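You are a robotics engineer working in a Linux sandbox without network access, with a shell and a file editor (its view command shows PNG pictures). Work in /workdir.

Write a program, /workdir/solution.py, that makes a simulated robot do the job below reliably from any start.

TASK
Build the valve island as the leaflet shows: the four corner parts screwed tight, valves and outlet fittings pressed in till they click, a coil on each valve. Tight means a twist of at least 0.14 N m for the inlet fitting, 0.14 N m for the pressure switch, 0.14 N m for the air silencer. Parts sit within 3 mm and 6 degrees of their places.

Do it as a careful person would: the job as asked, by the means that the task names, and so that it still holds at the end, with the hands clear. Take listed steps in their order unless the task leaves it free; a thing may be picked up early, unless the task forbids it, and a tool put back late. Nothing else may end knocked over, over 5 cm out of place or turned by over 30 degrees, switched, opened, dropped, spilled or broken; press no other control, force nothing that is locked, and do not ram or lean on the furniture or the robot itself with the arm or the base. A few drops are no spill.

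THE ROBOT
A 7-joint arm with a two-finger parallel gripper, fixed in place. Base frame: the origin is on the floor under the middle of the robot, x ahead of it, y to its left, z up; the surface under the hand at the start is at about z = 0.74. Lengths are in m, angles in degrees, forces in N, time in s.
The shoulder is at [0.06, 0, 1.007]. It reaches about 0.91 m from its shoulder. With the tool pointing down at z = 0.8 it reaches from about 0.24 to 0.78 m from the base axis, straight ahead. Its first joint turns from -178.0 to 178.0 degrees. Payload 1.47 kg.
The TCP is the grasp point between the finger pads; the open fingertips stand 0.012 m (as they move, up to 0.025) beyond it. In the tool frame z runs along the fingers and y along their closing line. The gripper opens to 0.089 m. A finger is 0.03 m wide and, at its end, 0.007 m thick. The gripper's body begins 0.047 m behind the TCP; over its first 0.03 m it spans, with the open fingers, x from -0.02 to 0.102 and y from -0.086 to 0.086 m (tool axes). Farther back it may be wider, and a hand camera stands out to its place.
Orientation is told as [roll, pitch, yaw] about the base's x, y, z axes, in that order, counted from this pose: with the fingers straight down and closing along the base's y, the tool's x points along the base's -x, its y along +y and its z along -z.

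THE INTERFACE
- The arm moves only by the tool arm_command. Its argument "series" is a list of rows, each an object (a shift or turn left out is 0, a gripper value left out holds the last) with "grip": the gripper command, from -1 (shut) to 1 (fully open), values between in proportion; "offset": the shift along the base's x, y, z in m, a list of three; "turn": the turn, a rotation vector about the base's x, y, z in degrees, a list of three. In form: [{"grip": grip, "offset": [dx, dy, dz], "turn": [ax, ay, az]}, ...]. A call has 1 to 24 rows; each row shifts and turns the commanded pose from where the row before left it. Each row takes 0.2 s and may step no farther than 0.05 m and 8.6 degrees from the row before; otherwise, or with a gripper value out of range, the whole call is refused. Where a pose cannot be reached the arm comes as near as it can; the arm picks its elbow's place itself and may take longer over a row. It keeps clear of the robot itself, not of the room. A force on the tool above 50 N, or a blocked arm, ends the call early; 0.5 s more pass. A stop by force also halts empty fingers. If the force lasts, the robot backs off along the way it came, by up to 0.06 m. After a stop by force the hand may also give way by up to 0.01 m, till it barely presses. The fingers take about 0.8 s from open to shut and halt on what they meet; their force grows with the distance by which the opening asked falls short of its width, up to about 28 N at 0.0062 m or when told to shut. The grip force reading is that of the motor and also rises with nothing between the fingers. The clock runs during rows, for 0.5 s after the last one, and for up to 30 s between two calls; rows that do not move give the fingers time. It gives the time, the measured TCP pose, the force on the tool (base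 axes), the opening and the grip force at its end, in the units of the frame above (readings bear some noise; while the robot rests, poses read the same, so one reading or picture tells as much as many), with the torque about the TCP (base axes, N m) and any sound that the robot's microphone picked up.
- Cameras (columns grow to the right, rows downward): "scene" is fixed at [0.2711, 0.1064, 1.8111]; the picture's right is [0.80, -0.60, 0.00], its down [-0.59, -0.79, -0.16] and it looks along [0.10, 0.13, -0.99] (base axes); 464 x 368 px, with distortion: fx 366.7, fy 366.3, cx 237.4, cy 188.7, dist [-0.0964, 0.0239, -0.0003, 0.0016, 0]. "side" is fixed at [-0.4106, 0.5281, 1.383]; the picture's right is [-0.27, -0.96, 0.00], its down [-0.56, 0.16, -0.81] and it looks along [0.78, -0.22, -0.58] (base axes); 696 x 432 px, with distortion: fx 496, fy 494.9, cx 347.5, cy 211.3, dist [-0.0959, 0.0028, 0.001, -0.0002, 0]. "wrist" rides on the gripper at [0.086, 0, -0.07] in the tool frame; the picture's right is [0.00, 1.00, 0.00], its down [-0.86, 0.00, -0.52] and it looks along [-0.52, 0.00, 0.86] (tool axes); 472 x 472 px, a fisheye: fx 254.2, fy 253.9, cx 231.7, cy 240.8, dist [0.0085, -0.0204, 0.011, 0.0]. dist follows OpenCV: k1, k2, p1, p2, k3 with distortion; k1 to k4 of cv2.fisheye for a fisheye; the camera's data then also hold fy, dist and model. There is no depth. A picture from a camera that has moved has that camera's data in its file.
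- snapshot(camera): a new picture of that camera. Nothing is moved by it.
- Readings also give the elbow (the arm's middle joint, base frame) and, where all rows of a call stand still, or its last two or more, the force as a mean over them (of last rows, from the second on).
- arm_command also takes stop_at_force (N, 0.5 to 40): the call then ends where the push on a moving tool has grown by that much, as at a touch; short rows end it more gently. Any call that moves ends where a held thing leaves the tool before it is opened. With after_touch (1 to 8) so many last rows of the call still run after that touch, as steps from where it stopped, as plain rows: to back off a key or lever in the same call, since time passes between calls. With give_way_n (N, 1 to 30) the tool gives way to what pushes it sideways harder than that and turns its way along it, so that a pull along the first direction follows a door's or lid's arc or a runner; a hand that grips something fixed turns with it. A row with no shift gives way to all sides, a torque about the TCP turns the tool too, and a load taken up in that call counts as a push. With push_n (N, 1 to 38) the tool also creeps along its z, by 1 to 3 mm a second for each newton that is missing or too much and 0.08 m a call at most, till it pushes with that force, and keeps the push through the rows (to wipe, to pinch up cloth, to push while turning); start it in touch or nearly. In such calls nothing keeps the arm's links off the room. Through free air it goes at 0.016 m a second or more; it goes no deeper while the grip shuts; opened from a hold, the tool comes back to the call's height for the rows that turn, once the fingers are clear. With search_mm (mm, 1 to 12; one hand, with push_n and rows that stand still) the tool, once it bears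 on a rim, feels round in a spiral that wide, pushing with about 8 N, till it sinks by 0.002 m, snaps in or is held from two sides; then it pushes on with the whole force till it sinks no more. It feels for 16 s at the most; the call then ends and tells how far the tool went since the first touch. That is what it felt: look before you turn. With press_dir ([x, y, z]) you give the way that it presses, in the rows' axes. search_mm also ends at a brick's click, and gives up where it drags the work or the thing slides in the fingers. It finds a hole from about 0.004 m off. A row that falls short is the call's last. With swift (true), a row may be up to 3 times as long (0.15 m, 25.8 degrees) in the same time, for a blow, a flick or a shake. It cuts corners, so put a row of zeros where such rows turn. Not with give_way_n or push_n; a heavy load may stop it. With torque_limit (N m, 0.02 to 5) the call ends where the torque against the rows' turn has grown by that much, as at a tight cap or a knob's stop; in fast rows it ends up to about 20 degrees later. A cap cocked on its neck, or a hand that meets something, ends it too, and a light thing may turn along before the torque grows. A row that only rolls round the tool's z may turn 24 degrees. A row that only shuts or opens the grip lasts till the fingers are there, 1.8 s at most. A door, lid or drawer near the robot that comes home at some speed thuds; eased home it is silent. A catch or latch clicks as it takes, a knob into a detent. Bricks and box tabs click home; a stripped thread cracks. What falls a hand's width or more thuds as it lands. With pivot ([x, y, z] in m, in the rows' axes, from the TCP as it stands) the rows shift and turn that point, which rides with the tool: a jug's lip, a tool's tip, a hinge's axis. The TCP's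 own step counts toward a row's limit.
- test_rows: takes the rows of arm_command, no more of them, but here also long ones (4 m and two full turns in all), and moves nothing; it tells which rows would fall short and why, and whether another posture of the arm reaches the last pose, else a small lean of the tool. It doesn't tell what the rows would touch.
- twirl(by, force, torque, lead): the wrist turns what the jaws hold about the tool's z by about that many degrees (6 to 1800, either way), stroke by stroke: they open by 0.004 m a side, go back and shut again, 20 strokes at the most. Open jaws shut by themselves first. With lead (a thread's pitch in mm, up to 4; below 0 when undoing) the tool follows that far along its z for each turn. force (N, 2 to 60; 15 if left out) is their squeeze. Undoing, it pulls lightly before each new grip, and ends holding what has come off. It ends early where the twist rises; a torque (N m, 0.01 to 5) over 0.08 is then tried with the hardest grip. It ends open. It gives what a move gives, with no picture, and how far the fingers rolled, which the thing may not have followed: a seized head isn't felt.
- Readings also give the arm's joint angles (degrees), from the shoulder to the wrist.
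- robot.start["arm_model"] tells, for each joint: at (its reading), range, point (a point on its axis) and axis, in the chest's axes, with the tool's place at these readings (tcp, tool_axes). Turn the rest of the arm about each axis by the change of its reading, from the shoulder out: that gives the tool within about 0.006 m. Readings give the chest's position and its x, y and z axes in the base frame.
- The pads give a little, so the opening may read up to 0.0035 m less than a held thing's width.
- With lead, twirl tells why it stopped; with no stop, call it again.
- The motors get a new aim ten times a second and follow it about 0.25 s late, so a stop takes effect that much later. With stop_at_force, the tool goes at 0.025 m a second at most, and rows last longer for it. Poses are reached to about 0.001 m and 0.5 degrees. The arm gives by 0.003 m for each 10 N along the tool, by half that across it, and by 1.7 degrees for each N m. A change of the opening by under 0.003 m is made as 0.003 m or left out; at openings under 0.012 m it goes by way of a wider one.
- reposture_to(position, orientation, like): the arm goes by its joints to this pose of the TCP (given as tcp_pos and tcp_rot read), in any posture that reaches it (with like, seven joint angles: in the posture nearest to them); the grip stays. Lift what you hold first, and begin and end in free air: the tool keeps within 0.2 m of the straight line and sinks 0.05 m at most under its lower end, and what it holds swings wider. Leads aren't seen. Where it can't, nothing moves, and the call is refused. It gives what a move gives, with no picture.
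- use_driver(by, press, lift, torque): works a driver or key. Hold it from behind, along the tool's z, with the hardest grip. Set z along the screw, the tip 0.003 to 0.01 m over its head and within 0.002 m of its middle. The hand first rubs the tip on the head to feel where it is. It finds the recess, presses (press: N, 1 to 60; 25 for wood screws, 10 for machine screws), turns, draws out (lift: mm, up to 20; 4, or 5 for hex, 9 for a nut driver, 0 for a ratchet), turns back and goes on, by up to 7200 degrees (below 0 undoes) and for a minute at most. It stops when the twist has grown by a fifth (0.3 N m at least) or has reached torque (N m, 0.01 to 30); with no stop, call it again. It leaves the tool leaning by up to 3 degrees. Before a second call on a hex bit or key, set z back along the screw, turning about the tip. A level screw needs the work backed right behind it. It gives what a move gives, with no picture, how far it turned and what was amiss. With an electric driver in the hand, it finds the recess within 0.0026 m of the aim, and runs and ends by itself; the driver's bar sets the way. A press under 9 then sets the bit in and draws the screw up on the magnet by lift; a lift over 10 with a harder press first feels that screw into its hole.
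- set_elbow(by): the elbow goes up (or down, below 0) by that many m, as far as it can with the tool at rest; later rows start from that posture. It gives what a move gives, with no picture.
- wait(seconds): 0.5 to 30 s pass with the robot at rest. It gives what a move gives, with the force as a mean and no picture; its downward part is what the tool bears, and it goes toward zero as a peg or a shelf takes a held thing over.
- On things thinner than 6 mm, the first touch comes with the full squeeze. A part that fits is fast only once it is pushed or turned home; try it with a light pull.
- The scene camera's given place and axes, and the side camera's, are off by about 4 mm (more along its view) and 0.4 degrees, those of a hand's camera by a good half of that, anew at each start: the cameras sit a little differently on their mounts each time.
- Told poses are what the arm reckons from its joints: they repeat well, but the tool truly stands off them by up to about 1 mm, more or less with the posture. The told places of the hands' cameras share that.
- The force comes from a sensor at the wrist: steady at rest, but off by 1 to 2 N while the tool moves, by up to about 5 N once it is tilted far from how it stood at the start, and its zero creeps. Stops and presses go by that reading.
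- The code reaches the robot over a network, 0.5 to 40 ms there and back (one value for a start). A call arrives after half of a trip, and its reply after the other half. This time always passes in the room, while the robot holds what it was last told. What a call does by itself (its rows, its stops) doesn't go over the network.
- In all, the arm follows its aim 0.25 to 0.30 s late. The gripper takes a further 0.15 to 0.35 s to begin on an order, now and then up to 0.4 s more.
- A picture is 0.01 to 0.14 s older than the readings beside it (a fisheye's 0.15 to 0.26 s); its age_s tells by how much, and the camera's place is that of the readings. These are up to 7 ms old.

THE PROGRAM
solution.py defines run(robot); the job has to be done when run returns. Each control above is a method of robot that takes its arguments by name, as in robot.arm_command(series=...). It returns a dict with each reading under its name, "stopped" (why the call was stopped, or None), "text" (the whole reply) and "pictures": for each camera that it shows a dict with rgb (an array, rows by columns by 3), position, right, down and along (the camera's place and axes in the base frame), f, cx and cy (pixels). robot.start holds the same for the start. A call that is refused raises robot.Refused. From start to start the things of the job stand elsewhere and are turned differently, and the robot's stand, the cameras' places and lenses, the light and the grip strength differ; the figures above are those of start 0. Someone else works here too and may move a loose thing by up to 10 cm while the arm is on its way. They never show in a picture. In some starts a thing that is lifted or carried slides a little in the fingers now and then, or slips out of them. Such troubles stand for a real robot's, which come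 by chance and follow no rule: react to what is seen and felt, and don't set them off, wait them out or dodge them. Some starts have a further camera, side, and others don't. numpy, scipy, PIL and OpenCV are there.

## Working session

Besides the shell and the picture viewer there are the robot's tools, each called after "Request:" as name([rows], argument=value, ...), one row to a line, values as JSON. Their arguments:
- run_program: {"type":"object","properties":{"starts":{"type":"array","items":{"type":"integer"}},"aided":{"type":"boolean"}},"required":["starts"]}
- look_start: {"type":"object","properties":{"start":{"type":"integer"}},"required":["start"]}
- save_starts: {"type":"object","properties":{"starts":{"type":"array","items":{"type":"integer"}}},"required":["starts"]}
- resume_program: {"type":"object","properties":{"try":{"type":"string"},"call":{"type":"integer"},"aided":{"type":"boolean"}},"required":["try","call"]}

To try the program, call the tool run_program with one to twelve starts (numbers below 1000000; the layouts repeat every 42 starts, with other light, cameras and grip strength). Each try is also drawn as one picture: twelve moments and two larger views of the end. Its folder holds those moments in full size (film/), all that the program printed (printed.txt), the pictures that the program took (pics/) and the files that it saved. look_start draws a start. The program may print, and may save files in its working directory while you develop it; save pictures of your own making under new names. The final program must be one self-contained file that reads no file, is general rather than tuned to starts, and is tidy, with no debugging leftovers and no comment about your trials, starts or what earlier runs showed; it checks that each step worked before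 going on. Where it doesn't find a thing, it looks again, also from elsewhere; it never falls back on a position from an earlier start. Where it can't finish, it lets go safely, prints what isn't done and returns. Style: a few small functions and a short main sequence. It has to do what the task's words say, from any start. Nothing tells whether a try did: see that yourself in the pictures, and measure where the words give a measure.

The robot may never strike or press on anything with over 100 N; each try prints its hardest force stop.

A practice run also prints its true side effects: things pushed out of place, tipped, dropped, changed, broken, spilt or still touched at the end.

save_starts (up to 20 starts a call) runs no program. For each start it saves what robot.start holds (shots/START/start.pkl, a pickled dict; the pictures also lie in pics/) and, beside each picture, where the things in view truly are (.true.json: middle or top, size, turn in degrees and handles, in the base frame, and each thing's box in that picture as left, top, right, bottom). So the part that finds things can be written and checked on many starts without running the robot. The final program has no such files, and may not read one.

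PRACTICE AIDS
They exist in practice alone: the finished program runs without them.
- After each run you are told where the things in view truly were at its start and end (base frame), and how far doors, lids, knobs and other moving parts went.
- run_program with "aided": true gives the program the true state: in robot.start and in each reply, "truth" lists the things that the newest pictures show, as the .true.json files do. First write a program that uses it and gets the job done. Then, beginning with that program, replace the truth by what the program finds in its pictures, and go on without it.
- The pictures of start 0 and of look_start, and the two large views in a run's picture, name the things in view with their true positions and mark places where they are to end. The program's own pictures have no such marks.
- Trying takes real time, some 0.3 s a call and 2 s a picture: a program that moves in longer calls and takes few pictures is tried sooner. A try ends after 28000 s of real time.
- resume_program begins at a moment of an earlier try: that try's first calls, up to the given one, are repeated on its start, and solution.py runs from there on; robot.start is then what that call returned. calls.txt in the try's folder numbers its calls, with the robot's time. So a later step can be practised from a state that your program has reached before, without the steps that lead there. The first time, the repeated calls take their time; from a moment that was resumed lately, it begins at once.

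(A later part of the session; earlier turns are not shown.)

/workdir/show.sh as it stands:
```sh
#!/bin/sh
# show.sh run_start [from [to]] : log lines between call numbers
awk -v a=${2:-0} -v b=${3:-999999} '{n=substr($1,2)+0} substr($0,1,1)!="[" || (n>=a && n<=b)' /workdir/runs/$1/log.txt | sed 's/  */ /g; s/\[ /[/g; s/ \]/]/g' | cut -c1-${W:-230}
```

```bash
cd /workdir && cat src/g_job.py
```

```text
# ---------------------------------------------------------------- taking and setting down

def lower(cell, goal, force, step=12):
    """Moves straight to a tool pose unless something is met; gives how far short of it the tool ended."""
    arm = cell.arm
    twist = Rotation.from_matrix(goal[:3, :3] @ arm.aim[:3, :3].T).as_rotvec(degrees=True)
    way = (goal - arm.aim)[:3, 3]
    n = int(max(np.linalg.norm(way) / step, np.linalg.norm(twist) / 4)) + 1
    shares = np.arange(1, n + 1)[:, None] / n
    stopped = arm.follow(nudged(arm.aim, shares * np.r_[way, twist]), rest=2, stop_at_force=force)
    return np.linalg.norm((goal - arm.T)[:3, 3]) if stopped else 0


def find_again(cell, part, views):
    """Updates a part's pose from fresh views and gives how far it is from where it was thought to be."""
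    backdrops, ground = [cell.backdrop(view, part) for view in views], cell.ground()
    found = find_parts([part.kind], backdrops, ground, cell.table, [other for other in cell.parts if other is not part], part.middle)
    if not found:
        raise Trouble(f"the {part.kind} is not where it was")
    unmoved = Thing(part.kind, part.T)
    edges = [refine(option, views, backdrops[0].things, ground) for option in (unmoved, found[0])]
    keep = edges[0] > 0.9 * edges[1] and quality_of(unmoved, backdrops) > 0.85 * quality_of(found[0], backdrops)
    T, before = (unmoved if keep else found[0]).T, apply(part.T, part.shape.hull)
    if part.family == "coil" and T[:3, 2] @ part.T[:3, 2] < 0 and abs(T[2, 2]) < 0.8:
        T = T @ pose(22 * Z, about(X, 180))
    if part.family != "valve":
        T[:3, :3] = swing(part.T[:3, 2], T[:3, 2]) @ part.T[:3, :3]
    part.T = T
    moved = np.linalg.norm(apply(T, part.shape.hull) - before, axis=1).max()
    log("  seen", part.kind, part.T[:3, 3].round(1), "up", round(T[2, 2], 3), "moved", round(moved, 1), "keep", keep, "q", np.round([quality_of(unmoved, backdrops), quality_of(found[0], backdrops)], 2), np.round(unmoved.info, 2), np.round(found[0].info, 2))  #DEV
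    return moved


def take(cell, part, grasp):
    """Looks at the part from close by and grasps it. Gives False if it lies otherwise than the grasp was planned for."""
    arm, goal = cell.arm, part.T @ grasp.T
    polar = to_polar(goal)
    views = [cell.look(part.middle, 150, polar[0] + polar[3], grasp.opening)]
    cell.go([backed_off(goal, 45)], grasp.opening)
    views.append(cell.snap())
    if find_again(cell, part, views) > 4:
        return False
    level = (part.T @ grasp.T)[2, 3]
    fit(part, views, cell.things(part), (1, 1, 0.6, 0.3, 0.3, 2), (1.5, 1.5))
    goal = part.T @ grasp.T
    goal[2, 3] = (goal[2, 3] + level) / 2
    arm.settle()
    lower(cell, backed_off(goal, 35), 6)
    short = lower(cell, goal, 6)
    cell.failed.append(goal)
    if short > 3:
        raise Trouble("the fingers met something beside the part")
    if short:
        arm.follow([backed_off(arm.aim, 0.7)])
    arm.grip(0)
    arm.follow([], rest=2)
    log("  grip", round(arm.width, 1), "for", round(grasp.width, 1), "short", round(short, 1), "F", arm.force)  #DEV
    if arm.width < 5 or (grasp.square and abs(arm.width - grasp.width) > 4.5):
        arm.grip(grasp.opening)
        raise Trouble(f"the {part.kind} was not grasped as planned")
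    cell.failed.pop()
    view = cell.snap()
    held = np.linalg.inv(view.hand.T) @ part.T
    log("  held off", (held - np.linalg.inv(grasp.T))[:3, 3].round(2))  #DEV
    if grasp.square:
        held[:3, :3] = swing(held[:3, :3] @ grasp.T[:3, 1], Y) @ held[:3, :3]
        held[1, 3] = np.linalg.inv(grasp.T)[1, 3]
    cell.held, cell.taken_from = Thing(part.kind, held), (part.T, grasp)
    cell.parts.remove(part)
    cell.first_seen = seen_in_hand(cell, view, held)
    return True


def lift(cell, distance=30):
    if lower(cell, backed_off(cell.arm.aim, distance), 25, 20) > 3:
        raise Trouble("the hand is held back")


def let_go(cell, opening):
    """Opens the jaws and rises; what they held counts as a loose part again."""
    part = Thing(cell.held.kind, cell.arm.T @ cell.held.T)
    cell.parts.append(part)
    cell.held = None
    cell.arm.grip(opening)
    cell.arm.follow([], rest=2)
    lift(cell, 45)
    return part


def seen_in_hand(cell, view, T):
    """The held part's pose in the jaws as a view shows it, supposing that it may have slid and swung from T."""
    part, tool = Thing(cell.held.kind, view.hand.T @ T), view.hand.T
    part.quality = fit(part, [view], [cell.table, *cell.things()], (0.3, 0.3, 5, 0.2, 3, 0.2), (6, 3, 1.5, 1.5), axes=tool[:3, :3])
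    part.T = np.linalg.inv(tool) @ part.T
    return part


def look_in_hand(cell, view):
    """Follows the held part if it has slid in the jaws since it was grasped."""
    before, now = cell.first_seen, seen_in_hand(cell, view, cell.first_seen.T)
    slide = now.T @ np.linalg.inv(before.T)
    log("  in hand", round(before.quality, 2), round(now.quality, 2), "first", (before.middle - cell.held.middle).round(1), "slid", (now.middle - before.middle).round(1), Rotation.from_matrix(slide[:3, :3]).as_rotvec(degrees=True)[1].round(1))  #DEV
    if now.quality > 0.3 and np.linalg.norm(now.middle - before.middle) > 1.5:
        log("  SLID")  #DEV
        cell.held.T, cell.first_seen = slide @ cell.held.T, now


def set_down(cell, T, grasp):
    """Carries the held part to a pose on a tray or the table and leaves it there."""
    cell.go([backed_off(T @ np.linalg.inv(cell.held.T), 22)])
    if grasp.square:
        look_in_hand(cell, cell.snap())
    goal = T @ np.linalg.inv(cell.held.T)
    cell.arm.settle()
    if not lower(cell, pose(4 * Z) @ goal, 4):
        lower(cell, pose(-12 * Z) @ cell.arm.aim, 3, 0.8)
    log("  set down", (cell.arm.T - goal)[:3, 3].round(1), "F", cell.arm.force)  #DEV
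    part = let_go(cell, grasp.opening)
    part.T = at_rest(part, cell.ground())
    return part


# ---------------------------------------------------------------- mounting

# In the leaflet's order: the kind of part and the place of its lower end in the manifold's frame.
SEATS = [("silencer", -113, 40, -SUNK), ("silencer", 113, 40, -SUNK), ("inlet", -113, -40, -SUNK), ("switch", 113, -40, -SUNK),
         *[("orange fitting", x, 52, -SUNK) for x in STATIONS],
         *[(f"{colour} valve", x, 0, -SUNK) for colour, x in zip(("green", "white", "green", "red"), STATIONS)],
         *[("coil", x, 12, 33.5) for x in STATIONS], *[("blue fitting", x, -52, -SUNK) for x in STATIONS]]

# By family: how high over its seat a part first touches, how high it stands at most once it is in, the push and the twist.
ENTRY = {"fitting": (8, 5, 5, 5), "valve": (9, 7.3, 11, 0.5), "coil": (26.5, 7, 5, 5)}
THREAD_ENTRY = (9, 7, 5, 5)


def locate_manifold(cell, views):
    """Fits the manifold to its rings in close views."""
    manifold = cell.manifold
    before, manifold.T = manifold.T, pose(manifold.T[:3, 3] * [1, 1, 0] + (TABLE + 27) * Z, manifold.T[:3, :3])
    load = [Thing("hand", view.hand.T @ cell.held.T, cell.held.shape) for view in views[-1:] if cell.held]
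    quality = fit(manifold, views, cell.things(manifold) + load, (3, 3, 0.7, 0, 0, 1.5), (5, 2, 1.5, 1.5), RING_PIECES)
    log("  manifold", round(quality, 2), (manifold.T - before)[:3, 3].round(2), "yaw", round(np.degrees((manifold.T[:3, :3] @ before[:3, :3].T)[1, 0]), 2))  #DEV
    if quality < 0.4:
        manifold.T = before
        raise Trouble("the manifold is not where it was")


def off_seat(cell, T, seat):
    return (T - cell.manifold.T @ seat)[:3, 3]


def height(cell, seat):
    """How far the held part stands above its seat."""
    return off_seat(cell, cell.arm.T @ cell.held.T, seat)[2]


def is_at(cell, part, seat):
    """Whether a part stands upright in or on a seat."""
    return part.T[2, 2] > 0.98 and np.hypot(*off_seat(cell, part.T, seat)[:2]) < 3.5


def state(cell, seat):  #DEV
    R = cell.arm.T[:3, :3]  #DEV
    return f"h {height(cell, seat):.2f} off {(R.T @ (cell.arm.T @ cell.held.T - cell.manifold.T @ seat)[:3, 3])[:2].round(2)} F {(R.T @ cell.arm.force).round(1)} {cell.arm.heard}"  #DEV


def enter(cell, seat):
    """Brings the held part over its seat and lets it slide into the mouth."""
    arm, (touch, inside, force, twist) = cell.arm, ENTRY.get(cell.held.family, THREAD_ENTRY)

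    def above(h):
        return pose(h * Z) @ cell.manifold.T @ seat @ np.linalg.inv(cell.held.T)

    polar = to_polar(above(0))
    locate_manifold(cell, [cell.look(spot(cell.manifold.T, seat[:3, 3] * [0.7, 0.7, 0]), 165, polar[0] + polar[3])])
    cell.go([above(touch + 25)])
    lower(cell, above(touch + 5), 4)
    for offset in (0, 0), (0, 0), (-1.8, 0), (1.8, 0), (0, 1.5), (0, -1.5), (-3.6, 0), (3.6, 0):
        view = cell.snap()
        locate_manifold(cell, [view])
        look_in_hand(cell, view)
        arm.settle()
        lower(cell, above(touch + 2) @ pose([*offset, 0]), 4)
        log("  over", offset, state(cell, seat))  #DEV
        arm.push(force, twist)
        log("  pushed", state(cell, seat))  #DEV
        if inside < height(cell, seat) < touch - 1:
            arm.push(force + 3, twist)
            log("  again", state(cell, seat))  #DEV
        if -5 < height(cell, seat) < inside:
            return
        arm.shift(Z * (touch + 7 - height(cell, seat)), rest=2)
        arm.aim = arm.T
    raise Trouble(f"the {cell.held.kind} did not go in")


def press_home(cell, seat):
    """Presses ever harder till the part clicks; gives whether it did."""
    for force in (24, 31, 38):
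        cell.arm.push(force)
        log("  press", force, state(cell, seat))  #DEV
        if cell.arm.heard:
            break
    cell.arm.push(2)
    return "snap" in cell.arm.heard or "click" in cell.arm.heard


def screw_tight(cell, seat):
    for _ in range(4):
        stopped = cell.arm.call("twirl", by=1800, force=20, torque=0.2, lead=2.0)
        log("  twirl", state(cell, seat), cell.arm.reading["joint angles"][6], cell.arm.reading["text"].split("chest axes")[1].split("\n")[1:])  #DEV
        if "torque" in stopped:
            return
    raise Trouble(f"the {cell.held.kind} did not come tight")


def check_seated(cell, part, seat):
    """Looks whether a part that has been let go sits in its seat, if need be from a second place."""
    for view in (cell.snap, lambda: cell.look(spot(cell.manifold.T, seat[:3, 3] * [0.4, -0.6, 0]), 170)):
        views = [view()]
        locate_manifold(cell, views)
        part.T = cell.manifold.T @ seat
        quality = fit(part, views, [cell.table, *cell.things(part)], (0.3, 0.3, 4, 0.5, 0.5, 0.5), (5, 2, 1.5))
        log("  seated", round(quality, 2), off_seat(cell, part.T, seat).round(2))  #DEV
        if quality > 0.25 and -3.5 < off_seat(cell, part.T, seat)[2] < 2.3:
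            return
    raise Trouble(f"the {part.kind} is not seated")


def fetch(cell, kind, seat):
    """Grasps a part of a kind by its top, first standing it up on a tray or clearing its neighbours where need be."""
    cleared = []
    for _ in range(14):
        parts = sorted((part for part in cell.parts if part.kind == kind), key=lambda p: (not is_at(cell, p, seat), -round(p.T[2, 2], 1)))
        if not parts:
            raise Trouble(f"no {kind} was found")
        distances = {other: min(np.linalg.norm(other.middle - p.middle) for p in parts) for other in cell.parts if other not in parts + cleared}
        for part in parts + [other for other in sorted(distances, key=distances.get) if distances[other] < 75]:
            grasp, place = plan_move(cell, part, seat if part in parts else None)
            if grasp:
                break
        else:
            raise Trouble(f"no way to take a {kind}")
        log(" plan", part.kind, part.middle.round(), "up", round(part.T[2, 2], 2), "cost", round(grasp.cost, 2), grasp.square, round(grasp.opening), to_polar(part.T @ grasp.T).round(), "->", place is not None and to_polar(place @ grasp.T).round())  #DEV
        if take(cell, part, grasp):
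            if place is None:
                return part, grasp
            lift(cell)
            moved = set_down(cell, place, grasp)
            cleared += [moved] if moved.kind != kind else []
    raise Trouble(f"no {kind} could be stood up")


def mount(cell, kind, at):
    """Mounts a part of a kind at a place of the manifold."""
    seat = pose(at)
    part, grasp = fetch(cell, kind, seat)
    cell.arm.heard = ""
    fast = is_at(cell, part, seat) and lower(cell, pose(9 * Z) @ cell.arm.aim, 5, 1) > 0
    if not fast:
        lift(cell)
        seat = seat_poses(cell, part, grasp, seat)[0]
        enter(cell, seat)
    cell.taken_from = None
    if part.family in ("valve", "fitting"):
        if not (press_home(cell, seat) or fast):
            raise Trouble(f"the {kind} did not click")
    elif part.family != "coil":
        circle = apply(cell.arm.T @ pose(-6 * -Z, about(Z, np.arange(0, 360, 10))), hand(34).hull)  #DEV
        log("  circle", [g for g in (-2, 0, 3, 6, 10, 20) if Relief([cell.leaflet], g).gap(circle).min() > 0][-1:])  #DEV
        screw_tight(cell, seat)
    part = let_go(cell, grasp.width + 7)
    check_seated(cell, part, seat)
    cell.parts.remove(part)
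    cell.manifold.shape = cell.manifold.shape.plus(part.shape, at)


# ---------------------------------------------------------------- the job


def free_hand(cell):
    """Puts back what the hand still holds, or else sets it down where it is; opens the hand and lifts it clear."""
    arm = cell.arm
    for step in (lambda: lift(cell, 15), lambda: set_down(cell, *cell.taken_from), lambda: lower(cell, pose(-150 * Z) @ arm.aim, 3, 4)):
        with suppress(Trouble, cell.robot.Refused):
            if cell.held and cell.taken_from and arm.width > 5:
                step()
    if cell.held:
        cell.held = None
        arm.grip(arm.width + 8)
    lower(cell, backed_off(arm.aim, max(0, 870 - arm.aim[2, 3])), 25, 20)


def look_round(cell, wanted):
    """Finds the furniture and the wanted parts."""
    arm = cell.arm
    if cell.calibrated:
        views = find_furniture(cell, to_polar(cell.manifold.T)[0])
    else:
        azimuth = work_azimuth(cell.robot.snapshot(camera="scene")["pictures"]["scene"])
        arm.shift(Z * max(0, 1070 - arm.T[2, 3]))
        arm.repost(from_polar([azimuth, 410, 1090, 90, 0, 0]))
        views = find_furniture(cell, azimuth)
        calibrate(cell, views)
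    survey(cell, wanted, views)


def build(cell, left):
    """Mounts the parts one by one, striking them off the list; after a mishap it looks round anew and tries again."""
    mishaps, known = 0, bool(cell.parts)
    while left and mishaps < 8:
        try:
            if not known:
                free_hand(cell)
                look_round(cell, [kind for kind, *_ in left])
            cell.robot.save(cell, left)  #DEV
            log("MOUNT", left[0])  #DEV
            mount(cell, left[0][0], left[0][1:])
            left.pop(0)
            mishaps, known = 0, True
        except (Trouble, cell.robot.Refused) as trouble:
            print(f"Looking round again: {trouble}.")
            log("TROUBLE", trouble)  #DEV
            mishaps, known = mishaps + 1, False


def run(robot):
    cell, left = Cell(robot), list(SEATS)
    build(cell, left)
    free_hand(cell)
    print("Not done: " + ", ".join(kind for kind, *_ in left) if left else "The valve island is built.")
```

```bash
cd /workdir && cat src/d_arm.py src/e_world.py
```

```text
# ---------------------------------------------------------------- moving

AXIS = np.array([60.0, 0.0, 0.0])
OPEN = 88.8


class Trouble(Exception):
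    """A step that did not work out."""


class Relief:
    """The height of the highest thing over every square millimetre."""
    CORNER, SIZE = (-500, -900), (1700, 2100)

    def __init__(self, things, grow=0):
        self.z = np.full(self.SIZE, TABLE, np.float32)
        for thing in things:
            (x, y), patch = self.patch(thing.shape, thing.T.tobytes())
            window = self.z[x:x + patch.shape[0], y:y + patch.shape[1]]
            np.maximum(window, patch, out=window)
        self.z = (cv2.dilate if grow >= 0 else cv2.erode)(self.z, np.ones((2 * abs(grow) + 1,) * 2))

    @classmethod
    @lru_cache(60)
    def patch(cls, shape, packed_pose):
        thing = Thing("", np.frombuffer(packed_pose).reshape(4, 4), shape)
        hull = apply(thing.T, shape.hull)[:, :2] - cls.CORNER
        low, high = (np.clip(v, 0, cls.SIZE).astype(int) for v in (hull.min(0) - 1, hull.max(0) + 3))
        points = grid(np.arange(low[0], high[0]), np.arange(low[1], high[1]), [0]) + np.r_[cls.CORNER, 0]
        eye = points.mean(0) + 1e6 * Z
        depth = np.concatenate([cast([thing], eye, row - eye)[0] for row in np.array_split(points, len(points) // 2000 + 1)])
        return low, (1e6 * (1 - np.minimum(depth, 1))).reshape(high - low).astype(np.float32)

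    def at(self, points):
        x, y = ((points[..., k] + (0.5 - self.CORNER[k])).astype(np.int32) for k in (0, 1))
        return self.z.take(x * self.SIZE[1] + y, mode="clip")

    def gap(self, points):
        """How far each set of points stays above everything."""
        return (points[..., 2] - self.at(points)).min(-1)


def to_polar(T):
    """Azimuth, radius and height of tool poses, then yaw from the azimuth, roll and tilt."""
    x, y, z = np.moveaxis(T[..., :3, 3] - AXIS, -1, 0)
    azimuth = np.degrees(np.arctan2(y, x))
    yaw, roll, tilt = Rotation.from_matrix(T[..., :3, :3] @ FINGERS_DOWN).as_euler("ZXY", degrees=True).T
    return np.stack([azimuth, np.hypot(x, y), z, (yaw - azimuth) % 360, roll, tilt], -1)


def from_polar(values):
    azimuth, radius, z, yaw, roll, tilt = np.moveaxis(np.asarray(values, float), -1, 0)
    p = AXIS + about(Z, azimuth) @ X * radius[..., None] + np.multiply.outer(z, Z)
    return pose(p, about(Z, azimuth + yaw) @ about(X, roll) @ about(Y, tilt) @ FINGERS_DOWN)


def between(corners, step=47, angle=8.2):
    """Tool poses along a chain of polar corners, no more than a row apart."""
    poses = []
    for a, b in zip(corners[:-1], corners[1:]):
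        fine = from_polar(np.linspace(a, b, 21))
        way = np.linalg.norm(np.diff(fine[:, :3, 3], axis=0), axis=1).max()
        roll = np.degrees(Rotation.from_matrix(fine[1:, :3, :3] @ fine[:-1, :3, :3].transpose(0, 2, 1)).magnitude()).max()
        poses += list(from_polar(np.linspace(a, b, int(np.ceil(20 * max(way / step, roll / angle) - 1e-3)) + 1))[1:])
    return np.array(poses or [from_polar(corners[-1])])


class Kinematics:
    def __init__(self, start):
        model, chest, origin = start["arm_model"], np.array(start["chest axes"]).T, np.array(start["chest position"])
        self.at, self.limits = np.array(model["at"]), np.array(model["range"]).T
        self.points, self.axes = (np.array(model["point"]) @ chest.T + origin) * 1000, unit(np.array(model["axis"]) @ chest.T)
        self.tool = pose((chest @ model["tcp"] + origin) * 1000, chest @ np.array(model["tool_axes"]).T)

    def forward(self, q):
        T, points, axes = np.tile(np.eye(4), (len(q), 1, 1)), [], []
        for point, axis, angle in zip(self.points, self.axes, (q - self.at).T):
            points.append(spot(T, point))
            axes.append(T[:, :3, :3] @ axis)
            R = about(axis, angle)
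            T = T @ pose(point - R @ point, R)
        return T @ self.tool, np.stack(points, 1), np.stack(axes, 1)

    def solve(self, poses):
        """Joint angles with the elbow up, a strain (infinite where out of reach) and points round the wrist."""
        wrist, polar = poses[:, :3, 3] - 230 * poses[:, :3, 2] - AXIS, to_polar(poses)
        q = np.tile([0.0, 10, 0, 105, 0, 65, 0], (len(poses), 1))
        q[:, 0] = np.degrees(np.arctan2(wrist[:, 1], wrist[:, 0]))
        q[:, 6] = 180 - polar[:, 3]
        moving = [0, 1, 3, 4, 5, 6]
        for _ in range(16):
            T, points, axes = self.forward(q)
            twist = Rotation.from_matrix(poses[:, :3, :3] @ T[:, :3, :3].transpose(0, 2, 1)).as_rotvec()
            error = np.hstack([(poses - T)[:, :3, 3] / 300, twist])
            J = np.concatenate([np.cross(axes, T[:, None, :3, 3] - points) / 300, axes], 2)[:, moving]
            step = np.linalg.solve(J @ J.transpose(0, 2, 1) + 1e-3 * np.eye(6), J @ error[..., None])[..., 0]
            q[:, moving] += np.degrees(step / np.maximum(1, np.abs(step).max(1, keepdims=True) / 0.4))
        excess = np.c_[(np.abs(q[:, 6]) - 125) / 40, (np.abs(q[:, 4]) - 60) / 50, (45 - q[:, 5]) / 30,
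                       (q[:, 5] - 115) / 25, (55 - q[:, 3]) / 22, (q[:, 3] - 145) / 22].clip(0)
        fine = (np.linalg.norm(error, axis=1) < 3e-3) & (excess.max(1) < 1)
        joints = np.stack([points[:, 6], points[:, 5], 0.7 * points[:, 5] + 0.3 * points[:, 3]], 1)
        return q, np.where(fine, (excess ** 2).sum(1), np.inf), (joints[:, :, None] + 60 * directions(20)).reshape(len(q), -1, 3)


class Arm:
    """Moves the tool through poses and keeps the newest reading."""

    def __init__(self, robot):
        self.robot, self.reading, self.aim = robot, robot.start, tool_pose(robot.start)
        self.kinematics, self.heard = Kinematics(robot.start), ""

    @property
    def T(self):
        return tool_pose(self.reading)

    @property
    def width(self):
        return self.reading["width"] * 1000

    @property
    def force(self):
        return np.array(self.reading.get("mean force", self.reading["contact_force"]))

    def send(self, name, **arguments):
        self.reading = getattr(self.robot, name)(**arguments)
        self.heard += self.reading["text"].partition("heard")[2].split("\n")[0]
        if "left the tool" in (self.reading["stopped"] or ""):
            self.aim = self.T
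            raise Trouble("the part slipped out of the jaws")

    def call(self, name, **arguments):
        """Calls a control that leaves the arm wherever it ends."""
        self.send(name, **arguments)
        self.aim = self.T
        return self.reading["stopped"] or ""

    def follow(self, poses, width=None, rest=0, **options):
        """Steps through the poses; gives the reason if that ended early."""
        rows = []
        for T in poses:
            twist = Rotation.from_matrix(T[:3, :3] @ self.aim[:3, :3].T).as_rotvec(degrees=True)
            rows.append({"offset": ((T - self.aim)[:3, 3] / 1000).tolist(), "turn": twist.tolist()})
            self.aim = T
        rows += [{} for _ in range(rest)]
        if width is not None:
            rows[0]["grip"] = float(np.clip(2 * width / OPEN - 1, -1, 1))
        for first in range(0, len(rows), 24):
            self.send("arm_command", series=rows[first:first + 24], **options)
            if self.reading["stopped"] or "out of reach" in self.reading["text"]:
                self.aim = self.T
                return self.reading["stopped"] or "out of reach"
        return None

    def shift(self, by, step=40, **options):
        n = int(np.linalg.norm(by) / step) + 1
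        return self.follow(pose(np.outer(np.arange(1, n + 1) / n, by)) @ self.aim, **options)

    def settle(self):
        """In free air: takes half of the difference between the measured pose and the aim as lasting."""
        twist = Rotation.from_matrix(self.T[:3, :3] @ self.aim[:3, :3].T).as_rotvec(degrees=True)
        self.aim = nudged(self.aim, np.r_[(self.T - self.aim)[:3, 3], twist] / 2)

    def grip(self, width):
        self.follow([], width, rest=1)

    def push(self, force, twist=0.0):
        """Presses along the tool and yields to the sides; a twist to and fro lets a chamfer find its way."""
        swings = (0, 0, 0, 0, 0, 0, 1, 1, -1, -1, -1, -1, 1, 1, 0, 0) if twist else (0,) * 10
        self.call("arm_command", series=[{"turn": [0, 0, twist * k]} for k in swings], push_n=force, give_way_n=1)

    def raise_elbow(self):
        """Undoes the elbow's drift to the side."""
        q = self.kinematics.solve(self.aim[None])[0]
        sag = self.kinematics.forward(q)[1][0, 3, 2] - self.reading["elbow"][2] * 1000
        if sag > 12:
            aim = self.aim
            self.call("set_elbow", by=min(0.3, sag / 1000))
            log("elbow", round(sag), self.reading["joint angles"][2], (self.T - aim)[:3, 3].round(1))  #DEV
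            self.follow([aim], rest=2)

    def repost(self, T):
        """Goes to a pose in free air by the joints, ending with the elbow up."""
        q = self.kinematics.solve(T[None])[0][0]
        angles = Rotation.from_matrix(T[:3, :3] @ FINGERS_DOWN).as_euler("xyz", degrees=True)
        self.call("reposture_to", position=(T[:3, 3] / 1000).tolist(), orientation=angles.tolist(), like=q.tolist())

    def route(self, start, goal, relief, points):
        """Poses from start to goal that carry the points (tool axes) over everything, or None."""
        a, b = to_polar(start), to_polar(goal)
        hubs = [np.r_[v[0], np.clip(v[1], 300, 600), v[2], np.clip(v[3], 35, 325), 0, 0] for v in (a, b)]
        upright = np.abs(np.r_[a[4:], b[4:]]).max() < 20 or abs(a[3] - b[3]) < 40
        for middle in ([[], hubs] if upright else [hubs]):
            corners = np.array([a, *middle, b])
            lift = max(0, 8 - relief.gap(apply(between(corners, 14, 4), points)).min())
            poses = between(np.vstack([a, corners + lift * np.eye(6)[2], b]) if lift else corners)
            q, strain, wrist = self.kinematics.solve(poses)
            if np.isfinite(strain[min(2, len(poses) - 1):]).all() and relief.gap(wrist).min() > 0 and poses[:, 2, 3].max() < 1150:
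                return poses
        return None


# ---------------------------------------------------------------- looking round


def work_azimuth(data):
    """Roughly where the coloured parts lie, from the fixed camera's picture."""
    rgb = data["rgb"] + 10.0
    tint = np.log(rgb / np.median(rgb.reshape(-1, 3), 0))
    tint -= tint.mean(2, keepdims=True)
    v, u = np.nonzero((np.ptp(tint, axis=2) > 0.6) & ((tint[..., 0] > 0) | (np.abs(tint[..., 1] - tint[..., 2]) > 0.3)))
    rays = np.c_[(u - data["cx"]) / data["f"], (v - data["cy"]) / data["f"], 1 + 0 * u]
    rays, eye = rays @ np.array([data["right"], data["down"], data["along"]]), np.array(data["position"]) * 1000
    x, y, _ = (eye + rays * (TABLE - eye[2]) / rays[:, 2:] - AXIS).T
    azimuths = np.degrees(np.arctan2(y, x))[np.abs(np.hypot(x, y) - 535) < 315]
    if len(azimuths) < 20:
        raise Trouble("no parts show in the fixed camera's picture")
    return np.mean(np.percentile(azimuths, [10, 90])) + 10


class Cell:
    """The robot and what it knows of the things on the table."""

    def __init__(self, robot):
        self.robot, self.arm, self.camera = robot, Arm(robot), Camera(robot.start["pictures"]["wrist"])
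        self.parts, self.trays, self.keep_out, self.failed = [], [], [], []
        self.manifold = self.leaflet = self.table = self.frame = self.held = self.taken_from = self.first_seen = None
        self.calibrated = False

    def things(self, *without):
        things = [self.manifold, self.leaflet, *self.trays, *self.parts]
        return [thing for thing in things if thing and thing not in without]

    def relief(self, grow, *without):
        return Relief(self.things(*without) + self.keep_out, grow)

    def ground(self):
        """What parts can rest on, a little shrunk to allow for errors."""
        return Relief([self.manifold, *self.trays, *self.keep_out[2:]], -2)

    def backdrop(self, view, *without):
        return Backdrop(view, [self.table, *self.things(*without), *self.keep_out])

    def snap(self):
        return View(self.camera, self.arm.reading, self.robot.snapshot(camera="wrist")["pictures"]["wrist"])

    def outline(self, width=None):
        """Points round the hand and what it holds, in tool axes."""
        points = hand(round(width or self.arm.width)).hull[::3]
        return np.vstack([points, apply(self.held.T, self.held.shape.hull)]) if self.held else points

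    def go(self, goals, width=None):
        """Moves to the first of the goals that can be reached; gives its number."""
        relief, points = self.relief(9), self.outline(max(width or 0, self.arm.width))
        for k, goal in enumerate(goals):
            poses = self.arm.route(self.arm.aim, goal, relief, points)
            if poses is not None:
                stopped = self.arm.follow(poses, width, rest=2)
                if stopped:
                    raise Trouble(f"the arm stopped on its way: {stopped}")
                self.arm.raise_elbow()
                return k
        raise Trouble("no free way")

    def look(self, point, distance, yaw=None, width=None):
        """A picture of a point from above, with the tool's yaw near the given or the present one."""
        azimuth, wanted = to_polar(pose(point))[0], to_polar(self.arm.aim)[3]
        wanted = wanted if yaw is None else (yaw - azimuth) % 360
        yaws, leans, extras = grid(np.r_[wanted, np.arange(40, 321, 20)], [0, 15, 30], [0, 25, 50, 100]).T
        lean = about(about(Z, azimuth) @ -Y, leans)
        R = lean @ about(Z, azimuth + yaws) @ FINGERS_DOWN
        goals = pose(point + lean @ Z * (distance + extras)[:, None] - R @ MOUNT[:3, 3], R)
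        cost = np.abs(yaws - wanted) / 90 + leans / 10 + extras / 30 + self.arm.kinematics.solve(goals)[1]
        cost[self.relief(9).gap(apply(goals, self.outline(width))) < 8] = np.inf
        self.go(goals[np.argsort(cost)[:min(12, np.isfinite(cost).sum())]], width)
        return self.snap()


def overview(cell, azimuth):
    """A picture from high over the table's front."""
    cell.go([from_polar([azimuth, 410, 1090, 90, 0, 0])], OPEN)
    return cell.snap()


def tray_white(trays, views):
    points = np.vstack([apply(tray.T, grid(spread(110, 20), spread(120, 20), [0])) for tray in trays])
    pixels = [view.project(points) for view in views]
    return np.median(np.vstack([view.sample(p[view.shows(p)]) * view.camera.white for view, p in zip(views, pixels)]), 0)


def surroundings(frame, leaflet):
    """Blocks round the bin, the partition and the leaflet's stand."""
    stand = Shape(*[("table", z, z + 20, (214, 156 - z * 0.577), 0, 150) for z in range(0, 240, 20)], step=50)
    return [Thing("aside", frame, Shape(("table", TABLE, 870, (100, 150), -250, 270), step=50)),
            Thing("aside", frame, Shape(("table", TABLE, 1300, (50, 300), -300, -100), step=50)),
            Thing("aside", leaflet.T @ pose(R=about(X, -60)) @ pose(-4 * Z), stand)]


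def find_furniture(cell, guess):
    """Finds the manifold (searching from an azimuth), the leaflet, the trays and the table. Gives the views taken."""
    shape = cell.manifold.shape if cell.manifold else SHAPES["manifold"]
    azimuths = list(guess + np.array([0, 20, -20, 40, -40]))
    for _ in range(6):
        azimuth = azimuths.pop(0) if azimuths else guess
        frame, views = pose(from_polar([azimuth, 460, 0, 0, 0, 0])[:3, 3], about(Z, azimuth - 90)), [overview(cell, azimuth)]
        manifold, score = find_manifold(views[0], frame, shape)
        if score > 0.2 and abs(to_polar(manifold.T)[0] - azimuth) > 12:
            azimuths.insert(0, to_polar(manifold.T)[0])
        elif score > 0.45:
            break
    else:
        raise Trouble("the manifold was not found")
    azimuth = to_polar(manifold.T)[0]
    views += [overview(cell, azimuth + offset) for offset in (-40, -15, 15, 40)]
    frame = pose(manifold.T[:3, 3] * [1, 1, 0], about(Z, azimuth - 90))
    yaws, span = np.arange(-44, 45, 4), np.arange(-210, 211, 14)
    leaflet = find_slab("leaflet", views, frame, span, np.arange(40, 310, 14), yaws, [manifold])
    trays = [find_slab("tray", views, frame, side * np.arange(170, 450, 14), span, yaws, [manifold, leaflet]) for side in (-1, 1)]
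    left, right = (tray.T[:3, 3] for tray in trays)
    cell.manifold, cell.leaflet, cell.trays, cell.frame = manifold, leaflet, trays, pose(left * [1, 1, 0], swing(X, unit(right - left)))
    cell.camera.white = tray_white(trays, views)
    cell.table, cell.keep_out = find_table(views, manifold.T[:3, 3]), surroundings(cell.frame, leaflet)
    return views


def calibrate(cell, views):
    """Corrects the camera's told pose on the manifold's rings, seen in the given views and from three sides."""
    manifold, azimuth = cell.manifold, to_polar(cell.manifold.T)[0]
    close = [cell.look(manifold.T[:3, 3] - about(Z, azimuth + yaw) @ X * 15, 180, azimuth + yaw) for yaw in (60, 180, 300)]
    for pieces, reaches in (([0], (6, 3)), (RING_PIECES, (4, 2, 1.5, 1.5))):
        quality = fit(manifold, views + close, cell.things(manifold), SLIDING, reaches, pieces, camera=cell.camera)
    if quality < 0.3:
        raise Trouble("the camera could not be calibrated")
    cell.calibrated = True


def survey(cell, wanted, views):
    """Looks over the trays and the table round them and finds the wanted parts."""
    yaw = np.degrees(np.arctan2(*cell.frame[1::-1, 1])) + 180
    left, right = (tray.T[:3, 3] for tray in cell.trays)
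    places = [(left, 150), (left, -50), (0.65 * left + 0.35 * right, -50), (0.65 * left + 0.35 * right, 110),
              (0.35 * left + 0.65 * right, 110), (0.35 * left + 0.65 * right, -50), (right, -50), (right, 170)]
    close = [cell.look(point + cell.frame[:3, 1] * back, 250, yaw, OPEN) for point, back in places]
    cell.parts = []
    for thing in (cell.manifold, *cell.trays):
        fit(thing, views + close, cell.things(thing), (3, 3, 0, 0, 0, 1), (3, 1.5), RING_PIECES if thing is cell.manifold else None)
    cell.parts = find_parts(wanted, [cell.backdrop(view) for view in close], cell.ground(), cell.table, [])
    log("survey", len(cell.parts), "of", len(wanted), "; ".join(f"{p.kind} {p.middle.round().astype(int).tolist()} {p.T[2, 2]:.2f} q{p.quality:.2f}" for p in cell.parts if p.T[2, 2] < 0.99 or p.quality < 0.45))  #DEV
```

```bash
cd /workdir && cat dev.py rec.py shim.py ed.py build.sh; cat t4.py; W=200 ./show.sh 017_start1 | grep -E "TROUBLE|MOUNT|survey" | cut -c1-200
```

```text
import sys; sys.path.insert(0,'/workdir')
import json,pickle,glob,time,os
from main import *
import main
def old_view(png,cam):
    c=json.load(open(png[:-4]+'.json')); rgb=cv2.imread(png)[...,::-1].copy()
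    return View(cam,{'tcp_pos':c['tcp'],'tcp_rot':c['rpy'],'width':c['width']},rgb)
def start_of(s): return pickle.load(open(f'/workdir/shots/{s}/start.pkl','rb'))
def yaw_of(T): return np.degrees(np.arctan2(T[1,0],T[0,0]))
def overlay(view,things,k=2,others=(),col=(0,255,255),all_edges=False):
    i=cv2.resize(view.raw[...,::-1],None,fx=k,fy=k,interpolation=cv2.INTER_CUBIC).copy()
    for t in things:
        local,tan,piece=t.shape.edges(spot(np.linalg.inv(t.T),view.eye)); W=apply(t.T,local); rays=W-view.eye
        d,h,c=cast([t],view.eye,rays); ok=(d-1)*np.linalg.norm(rays,axis=1)>-1.5
        for u,v in view.project(W[ok]):
            u,v=int(round((u+.5)*k-.5)),int(round((v+.5)*k-.5))
            if 0<=u<i.shape[1]-1 and 0<=v<i.shape[0]-1: i[v:v+1+(k>1),u:u+1+(k>1)]=col
    return i
def sheet(ims,cols,out='/workdir/v/a.png'):
    h=max(i.shape[0] for i in ims); w=max(i.shape[1] for i in ims); rows=(len(ims)+cols-1)//cols
    M=np.zeros((h*rows,w*cols,3),np.uint8)
    for k,i in enumerate(ims): M[k//cols*h:k//cols*h+i.shape[0],k%cols*w:k%cols*w+i.shape[1]]=i
    cv2.imwrite(out,M)
from rec import read
def replay_views(folder):
    L=read(folder); cam=Camera(L[0][2]['pictures']['wrist']); V=[]; last=L[0][2]; notes=[]
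    for n,kw,r in L[1:]:
        if n=='note': notes.append((len(V),r))
        elif n=='snapshot': V.append(View(cam,last,r['pictures']['wrist']))
        elif 'tcp_pos' in r: last=r
    F=[r for k,r in notes if r[0]=='furniture'][0]; cam.correction=F[3]
    return cam,V,[Thing(k,T) for k,T in F[1]],F[2],L
ALL=['silencer']*2+['inlet','switch']+['orange fitting']*4+['green valve']*2+['white valve','red valve']+['coil']*4+['blue fitting']*4
def keepout(frame): return [Thing("aside", frame, Shape(("table", TABLE, 870, (100, 150), -250, 270), step=50)),Thing("aside", frame, Shape(("table", TABLE, 1300, (50, 300), -300, -100), step=50))]
def tilt_of(T): return np.degrees(np.arccos(np.clip(T[2,2],-1,1)))
def crop(view,things,p,half=45,size=200):
    u,v=view.project(p); h=int(half*254/np.linalg.norm(p-view.eye)); k=max(1,round(size/(2*h)))
    i=overlay(view,things,k); i=cv2.copyMakeBorder(i,h*k,h*k,h*k,h*k,0); u,v=int(np.clip(u,0,471)),int(np.clip(v,0,471))
    return cv2.resize(i[v*k:(v+2*h)*k,u*k:(u+2*h)*k],(size,size),interpolation=cv2.INTER_AREA)
class FakeRobot:
    def __init__(s,start): s.start=start
def cell_of(s,parts='fine'):
    cam,V,F,frame,L=replay_views(f'runs/012_start{s}')
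    cam.white=tray_white(F[2:],V[:5])
    c=Cell(FakeRobot(L[0][2])); c.camera=cam; c.manifold,c.leaflet,*c.trays=F; c.frame=frame; c.keep_out=surroundings(frame,F[1]); c.views=V
    c.parts=[Thing(k,T) for k,T in pickle.load(open(f'v/{parts}{s}.pkl','rb'))]
    return c
def tdesc(T):
    p=to_polar(T); return f"r{p[1]:.0f} z{p[2]:.0f} yaw{p[3]:.0f} roll{p[4]:.0f} tilt{p[5]:.0f}"
def calls(folder):
    """number -> (name, kw, reply); notes list"""
    L=read(folder); C={0:L[0]}; notes=[]; n=0
    for name,kw,r in L[1:]:
        if name=='note': notes.append(r)
        elif 'refused' not in r: n+=1; C[n]=(name,kw,r)
    return C,notes
def cell_at(notes,n,C=None):
    c=pickle.loads([x for x in notes if x[0]=='cell' and x[1]<=n][-1][2]); return c
def view_at(C,n,cam):
    k=n
    while 'tcp_pos' not in C[k][2]: k-=1
    return View(cam,C[k][2],C[n][2]['pictures']['wrist'])
def zoom(C,n,box=(118,150,354,386),k=2.5):
    i=C[n][2]['pictures']['wrist']['rgb'][box[1]:box[3],box[0]:box[2],::-1]
    i=cv2.resize(i,None,fx=k,fy=k,interpolation=cv2.INTER_CUBIC).copy(); cv2.putText(i,str(n),(4,16),0,.55,(0,255,255),1); return i
"""dev only: records every call"""
import pickle,time,cv2,numpy as np,os
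class Rec:
    def __init__(s,robot):
        s._r=robot; s.start=robot.start; s.Refused=robot.Refused; s._f=open('log.pkl','wb'); s.n=0; s.t=0
        pickle.dump(('start',{},pack(robot.start)),s._f)
    def __getattr__(s,name):
        def call(**kw):
            try: r=getattr(s._r,name)(**kw)
            except s._r.Refused as e:
                pickle.dump((name,kw,{'refused':str(e)}),s._f); s._f.flush(); raise
            s.n+=1; s.t=r.get('t',s.t); pickle.dump((name,kw,pack(r)),s._f); s._f.flush(); return r
        return call
    def save(s,cell,left=None):
        r,cell.robot,cell.arm.robot=cell.robot,None,None
        s.note('cell',s.n,pickle.dumps(cell),list(left or [])); cell.robot=cell.arm.robot=r
    def note(s,*a): pickle.dump(('note',{},a),s._f); s._f.flush()
def pack(r):
    r=dict(r); r['pictures']={k:{**v,'rgb':cv2.imencode('.png',v['rgb'])[1]} for k,v in r.get('pictures',{}).items()}; return r
def read(folder):
    out=[]
    with open(folder+'/log.pkl','rb') as f:
        while True:
            try: n,kw,r=pickle.load(f)
            except Exception: break
            if n!='note':
                for v in r.get('pictures',{}).values(): v['rgb']=cv2.imdecode(v['rgb'],1)
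            out.append((n,kw,r))
    return out
"""dev only"""
import sys; sys.path.insert(0,'/workdir')
import main
from main import *
from rec import Rec
import time,pickle,os,traceback
def begin(robot,resume=None):
    robot=Rec(robot); f=open('log.txt','w')
    def log(*a): print(f'[{robot.n} {robot.t:.0f}]',*a,file=f,flush=True)
    main.log=log
    cell=None
    if resume:
        folder,n=resume
        with open(f'/workdir/{folder}/log.pkl','rb') as g:
            while True:
                name,kw,r=pickle.load(g)
                if name=='note' and r[0]=='cell' and r[1]==n: cell=pickle.loads(r[2]); cell.left=r[3] if len(r)>3 else None; break
        cell.robot=cell.arm.robot=robot; robot.n=n
    return robot,cell,log
def sub(path,a,b):
    path='/workdir/src/'+path+'.py'; s=open(path).read(); assert s.count(a)==1,(path,a,s.count(a)); open(path,'w').write(s.replace(a,b))
def redo(path,name,text):
    """replace a top-level def by text"""
    import re
    path='/workdir/src/'+path+'.py'; s=open(path).read()
    m=re.search(r'^def '+name+r'\(.*?(?=^\S|\Z)',s,re.S|re.M) 
    m=re.compile(r'^def '+name+r'\(.*\n(?:(?:[ \t].*)?\n)*',re.M).search(s); assert m,name
    open(path,'w').write(s[:m.start()]+text.strip('\n')+('\n\n\n' if m.end()<len(s) else '\n')+s[m.end():])
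#!/bin/sh
cd /workdir; cat src/[a-z]_*.py > main.py
from dev import *
import cProfile,pstats
C,N=calls('runs/016_start5')
c=cell_at(N,530); c.failed=[]; p=[p for p in c.parts if p.kind=='coil' and 200<p.middle[0]<400][0]
c.relief(1)
pr=cProfile.Profile(); pr.enable(); g,T=plan_move(c,p,pose([21,12,33.5])); pr.disable(); print(g.cost,tdesc(p.T@g.T))
pstats.Stats(pr).sort_stats('tottime').print_stats(8)
[38 56] survey 20 of 20 red valve [425, 139, 751] -0.00 q0.75; green valve [383, 159, 770] 0.77 q0.66; silencer [657, -354, 752] 0.00 q0.83; switch [648, -279, 752] -0.00 q0.87; white valve [512, 290,
[38 56] MOUNT ('silencer', -113, 40, -9)
[280 690] TROUBLE no silencer could be stood up
[307 726] survey 20 of 20 red valve [426, 139, 751] 0.00 q0.76; green valve [381, 158, 769] 0.91 q0.68; silencer [658, -354, 752] 0.00 q0.88; switch [648, -279, 752] -0.00 q0.87; blue fitting [299, -3
[307 726] MOUNT ('silencer', -113, 40, -9)
[547 1352] TROUBLE no silencer could be stood up
[574 1388] survey 20 of 20 red valve [425, 139, 751] 0.00 q0.73; silencer [658, -354, 752] 0.00 q0.84; green valve [385, 158, 770] 0.67 q0.59; switch [648, -278, 752] 0.00 q0.87; coil [432, 362, 767] 
[574 1388] MOUNT ('silencer', -113, 40, -9)
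[811 1967] TROUBLE no silencer could be stood up
[838 2005] survey 20 of 20 red valve [426, 139, 751] 0.00 q0.74; silencer [657, -354, 752] 0.00 q0.86; switch [648, -279, 752] 0.00 q0.87; green valve [383, 156, 767] 0.89 q0.56; coil [325, 412, 767] 
[838 2005] MOUNT ('silencer', -113, 40, -9)
[1078 2580] TROUBLE no silencer could be stood up
[1105 2617] survey 20 of 20 red valve [425, 139, 751] 0.00 q0.75; green valve [383, 157, 772] 0.79 q0.65; silencer [658, -354, 752] 0.00 q0.85; switch [648, -279, 752] -0.00 q0.87; blue fitting [299, 
[1105 2617] MOUNT ('silencer', -113, 40, -9)
[1347 3198] TROUBLE no silencer could be stood up
[1374 3233] survey 20 of 20 red valve [425, 139, 751] 0.00 q0.73; green valve [382, 158, 768] 0.89 q0.68; silencer [657, -354, 752] 0.00 q0.84; switch [648, -279, 752] -0.00 q0.87; white valve [512, 2
[1374 3233] MOUNT ('silencer', -113, 40, -9)
[1453 3433] TROUBLE the part slipped out of the jaws
[1481 3472] survey 20 of 20 red valve [425, 139, 751] 0.00 q0.74; silencer [657, -354, 752] 0.00 q0.85; switch [648, -279, 752] -0.00 q0.87; green valve [383, 157, 768] 0.89 q0.53; white valve [512, 2
[1481 3472] MOUNT ('silencer', -113, 40, -9)
[1530 3607] TROUBLE the part slipped out of the jaws
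[1558 3646] survey 19 of 20 red valve [425, 139, 751] 0.00 q0.75; silencer [657, -354, 752] 0.00 q0.84; green valve [384, 158, 771] 0.69 q0.58; switch [648, -279, 752] -0.00 q0.87; blue fitting [299, 
[1558 3646] MOUNT ('silencer', -113, 40, -9)
[1724 4107] TROUBLE the part slipped out of the jaws
```

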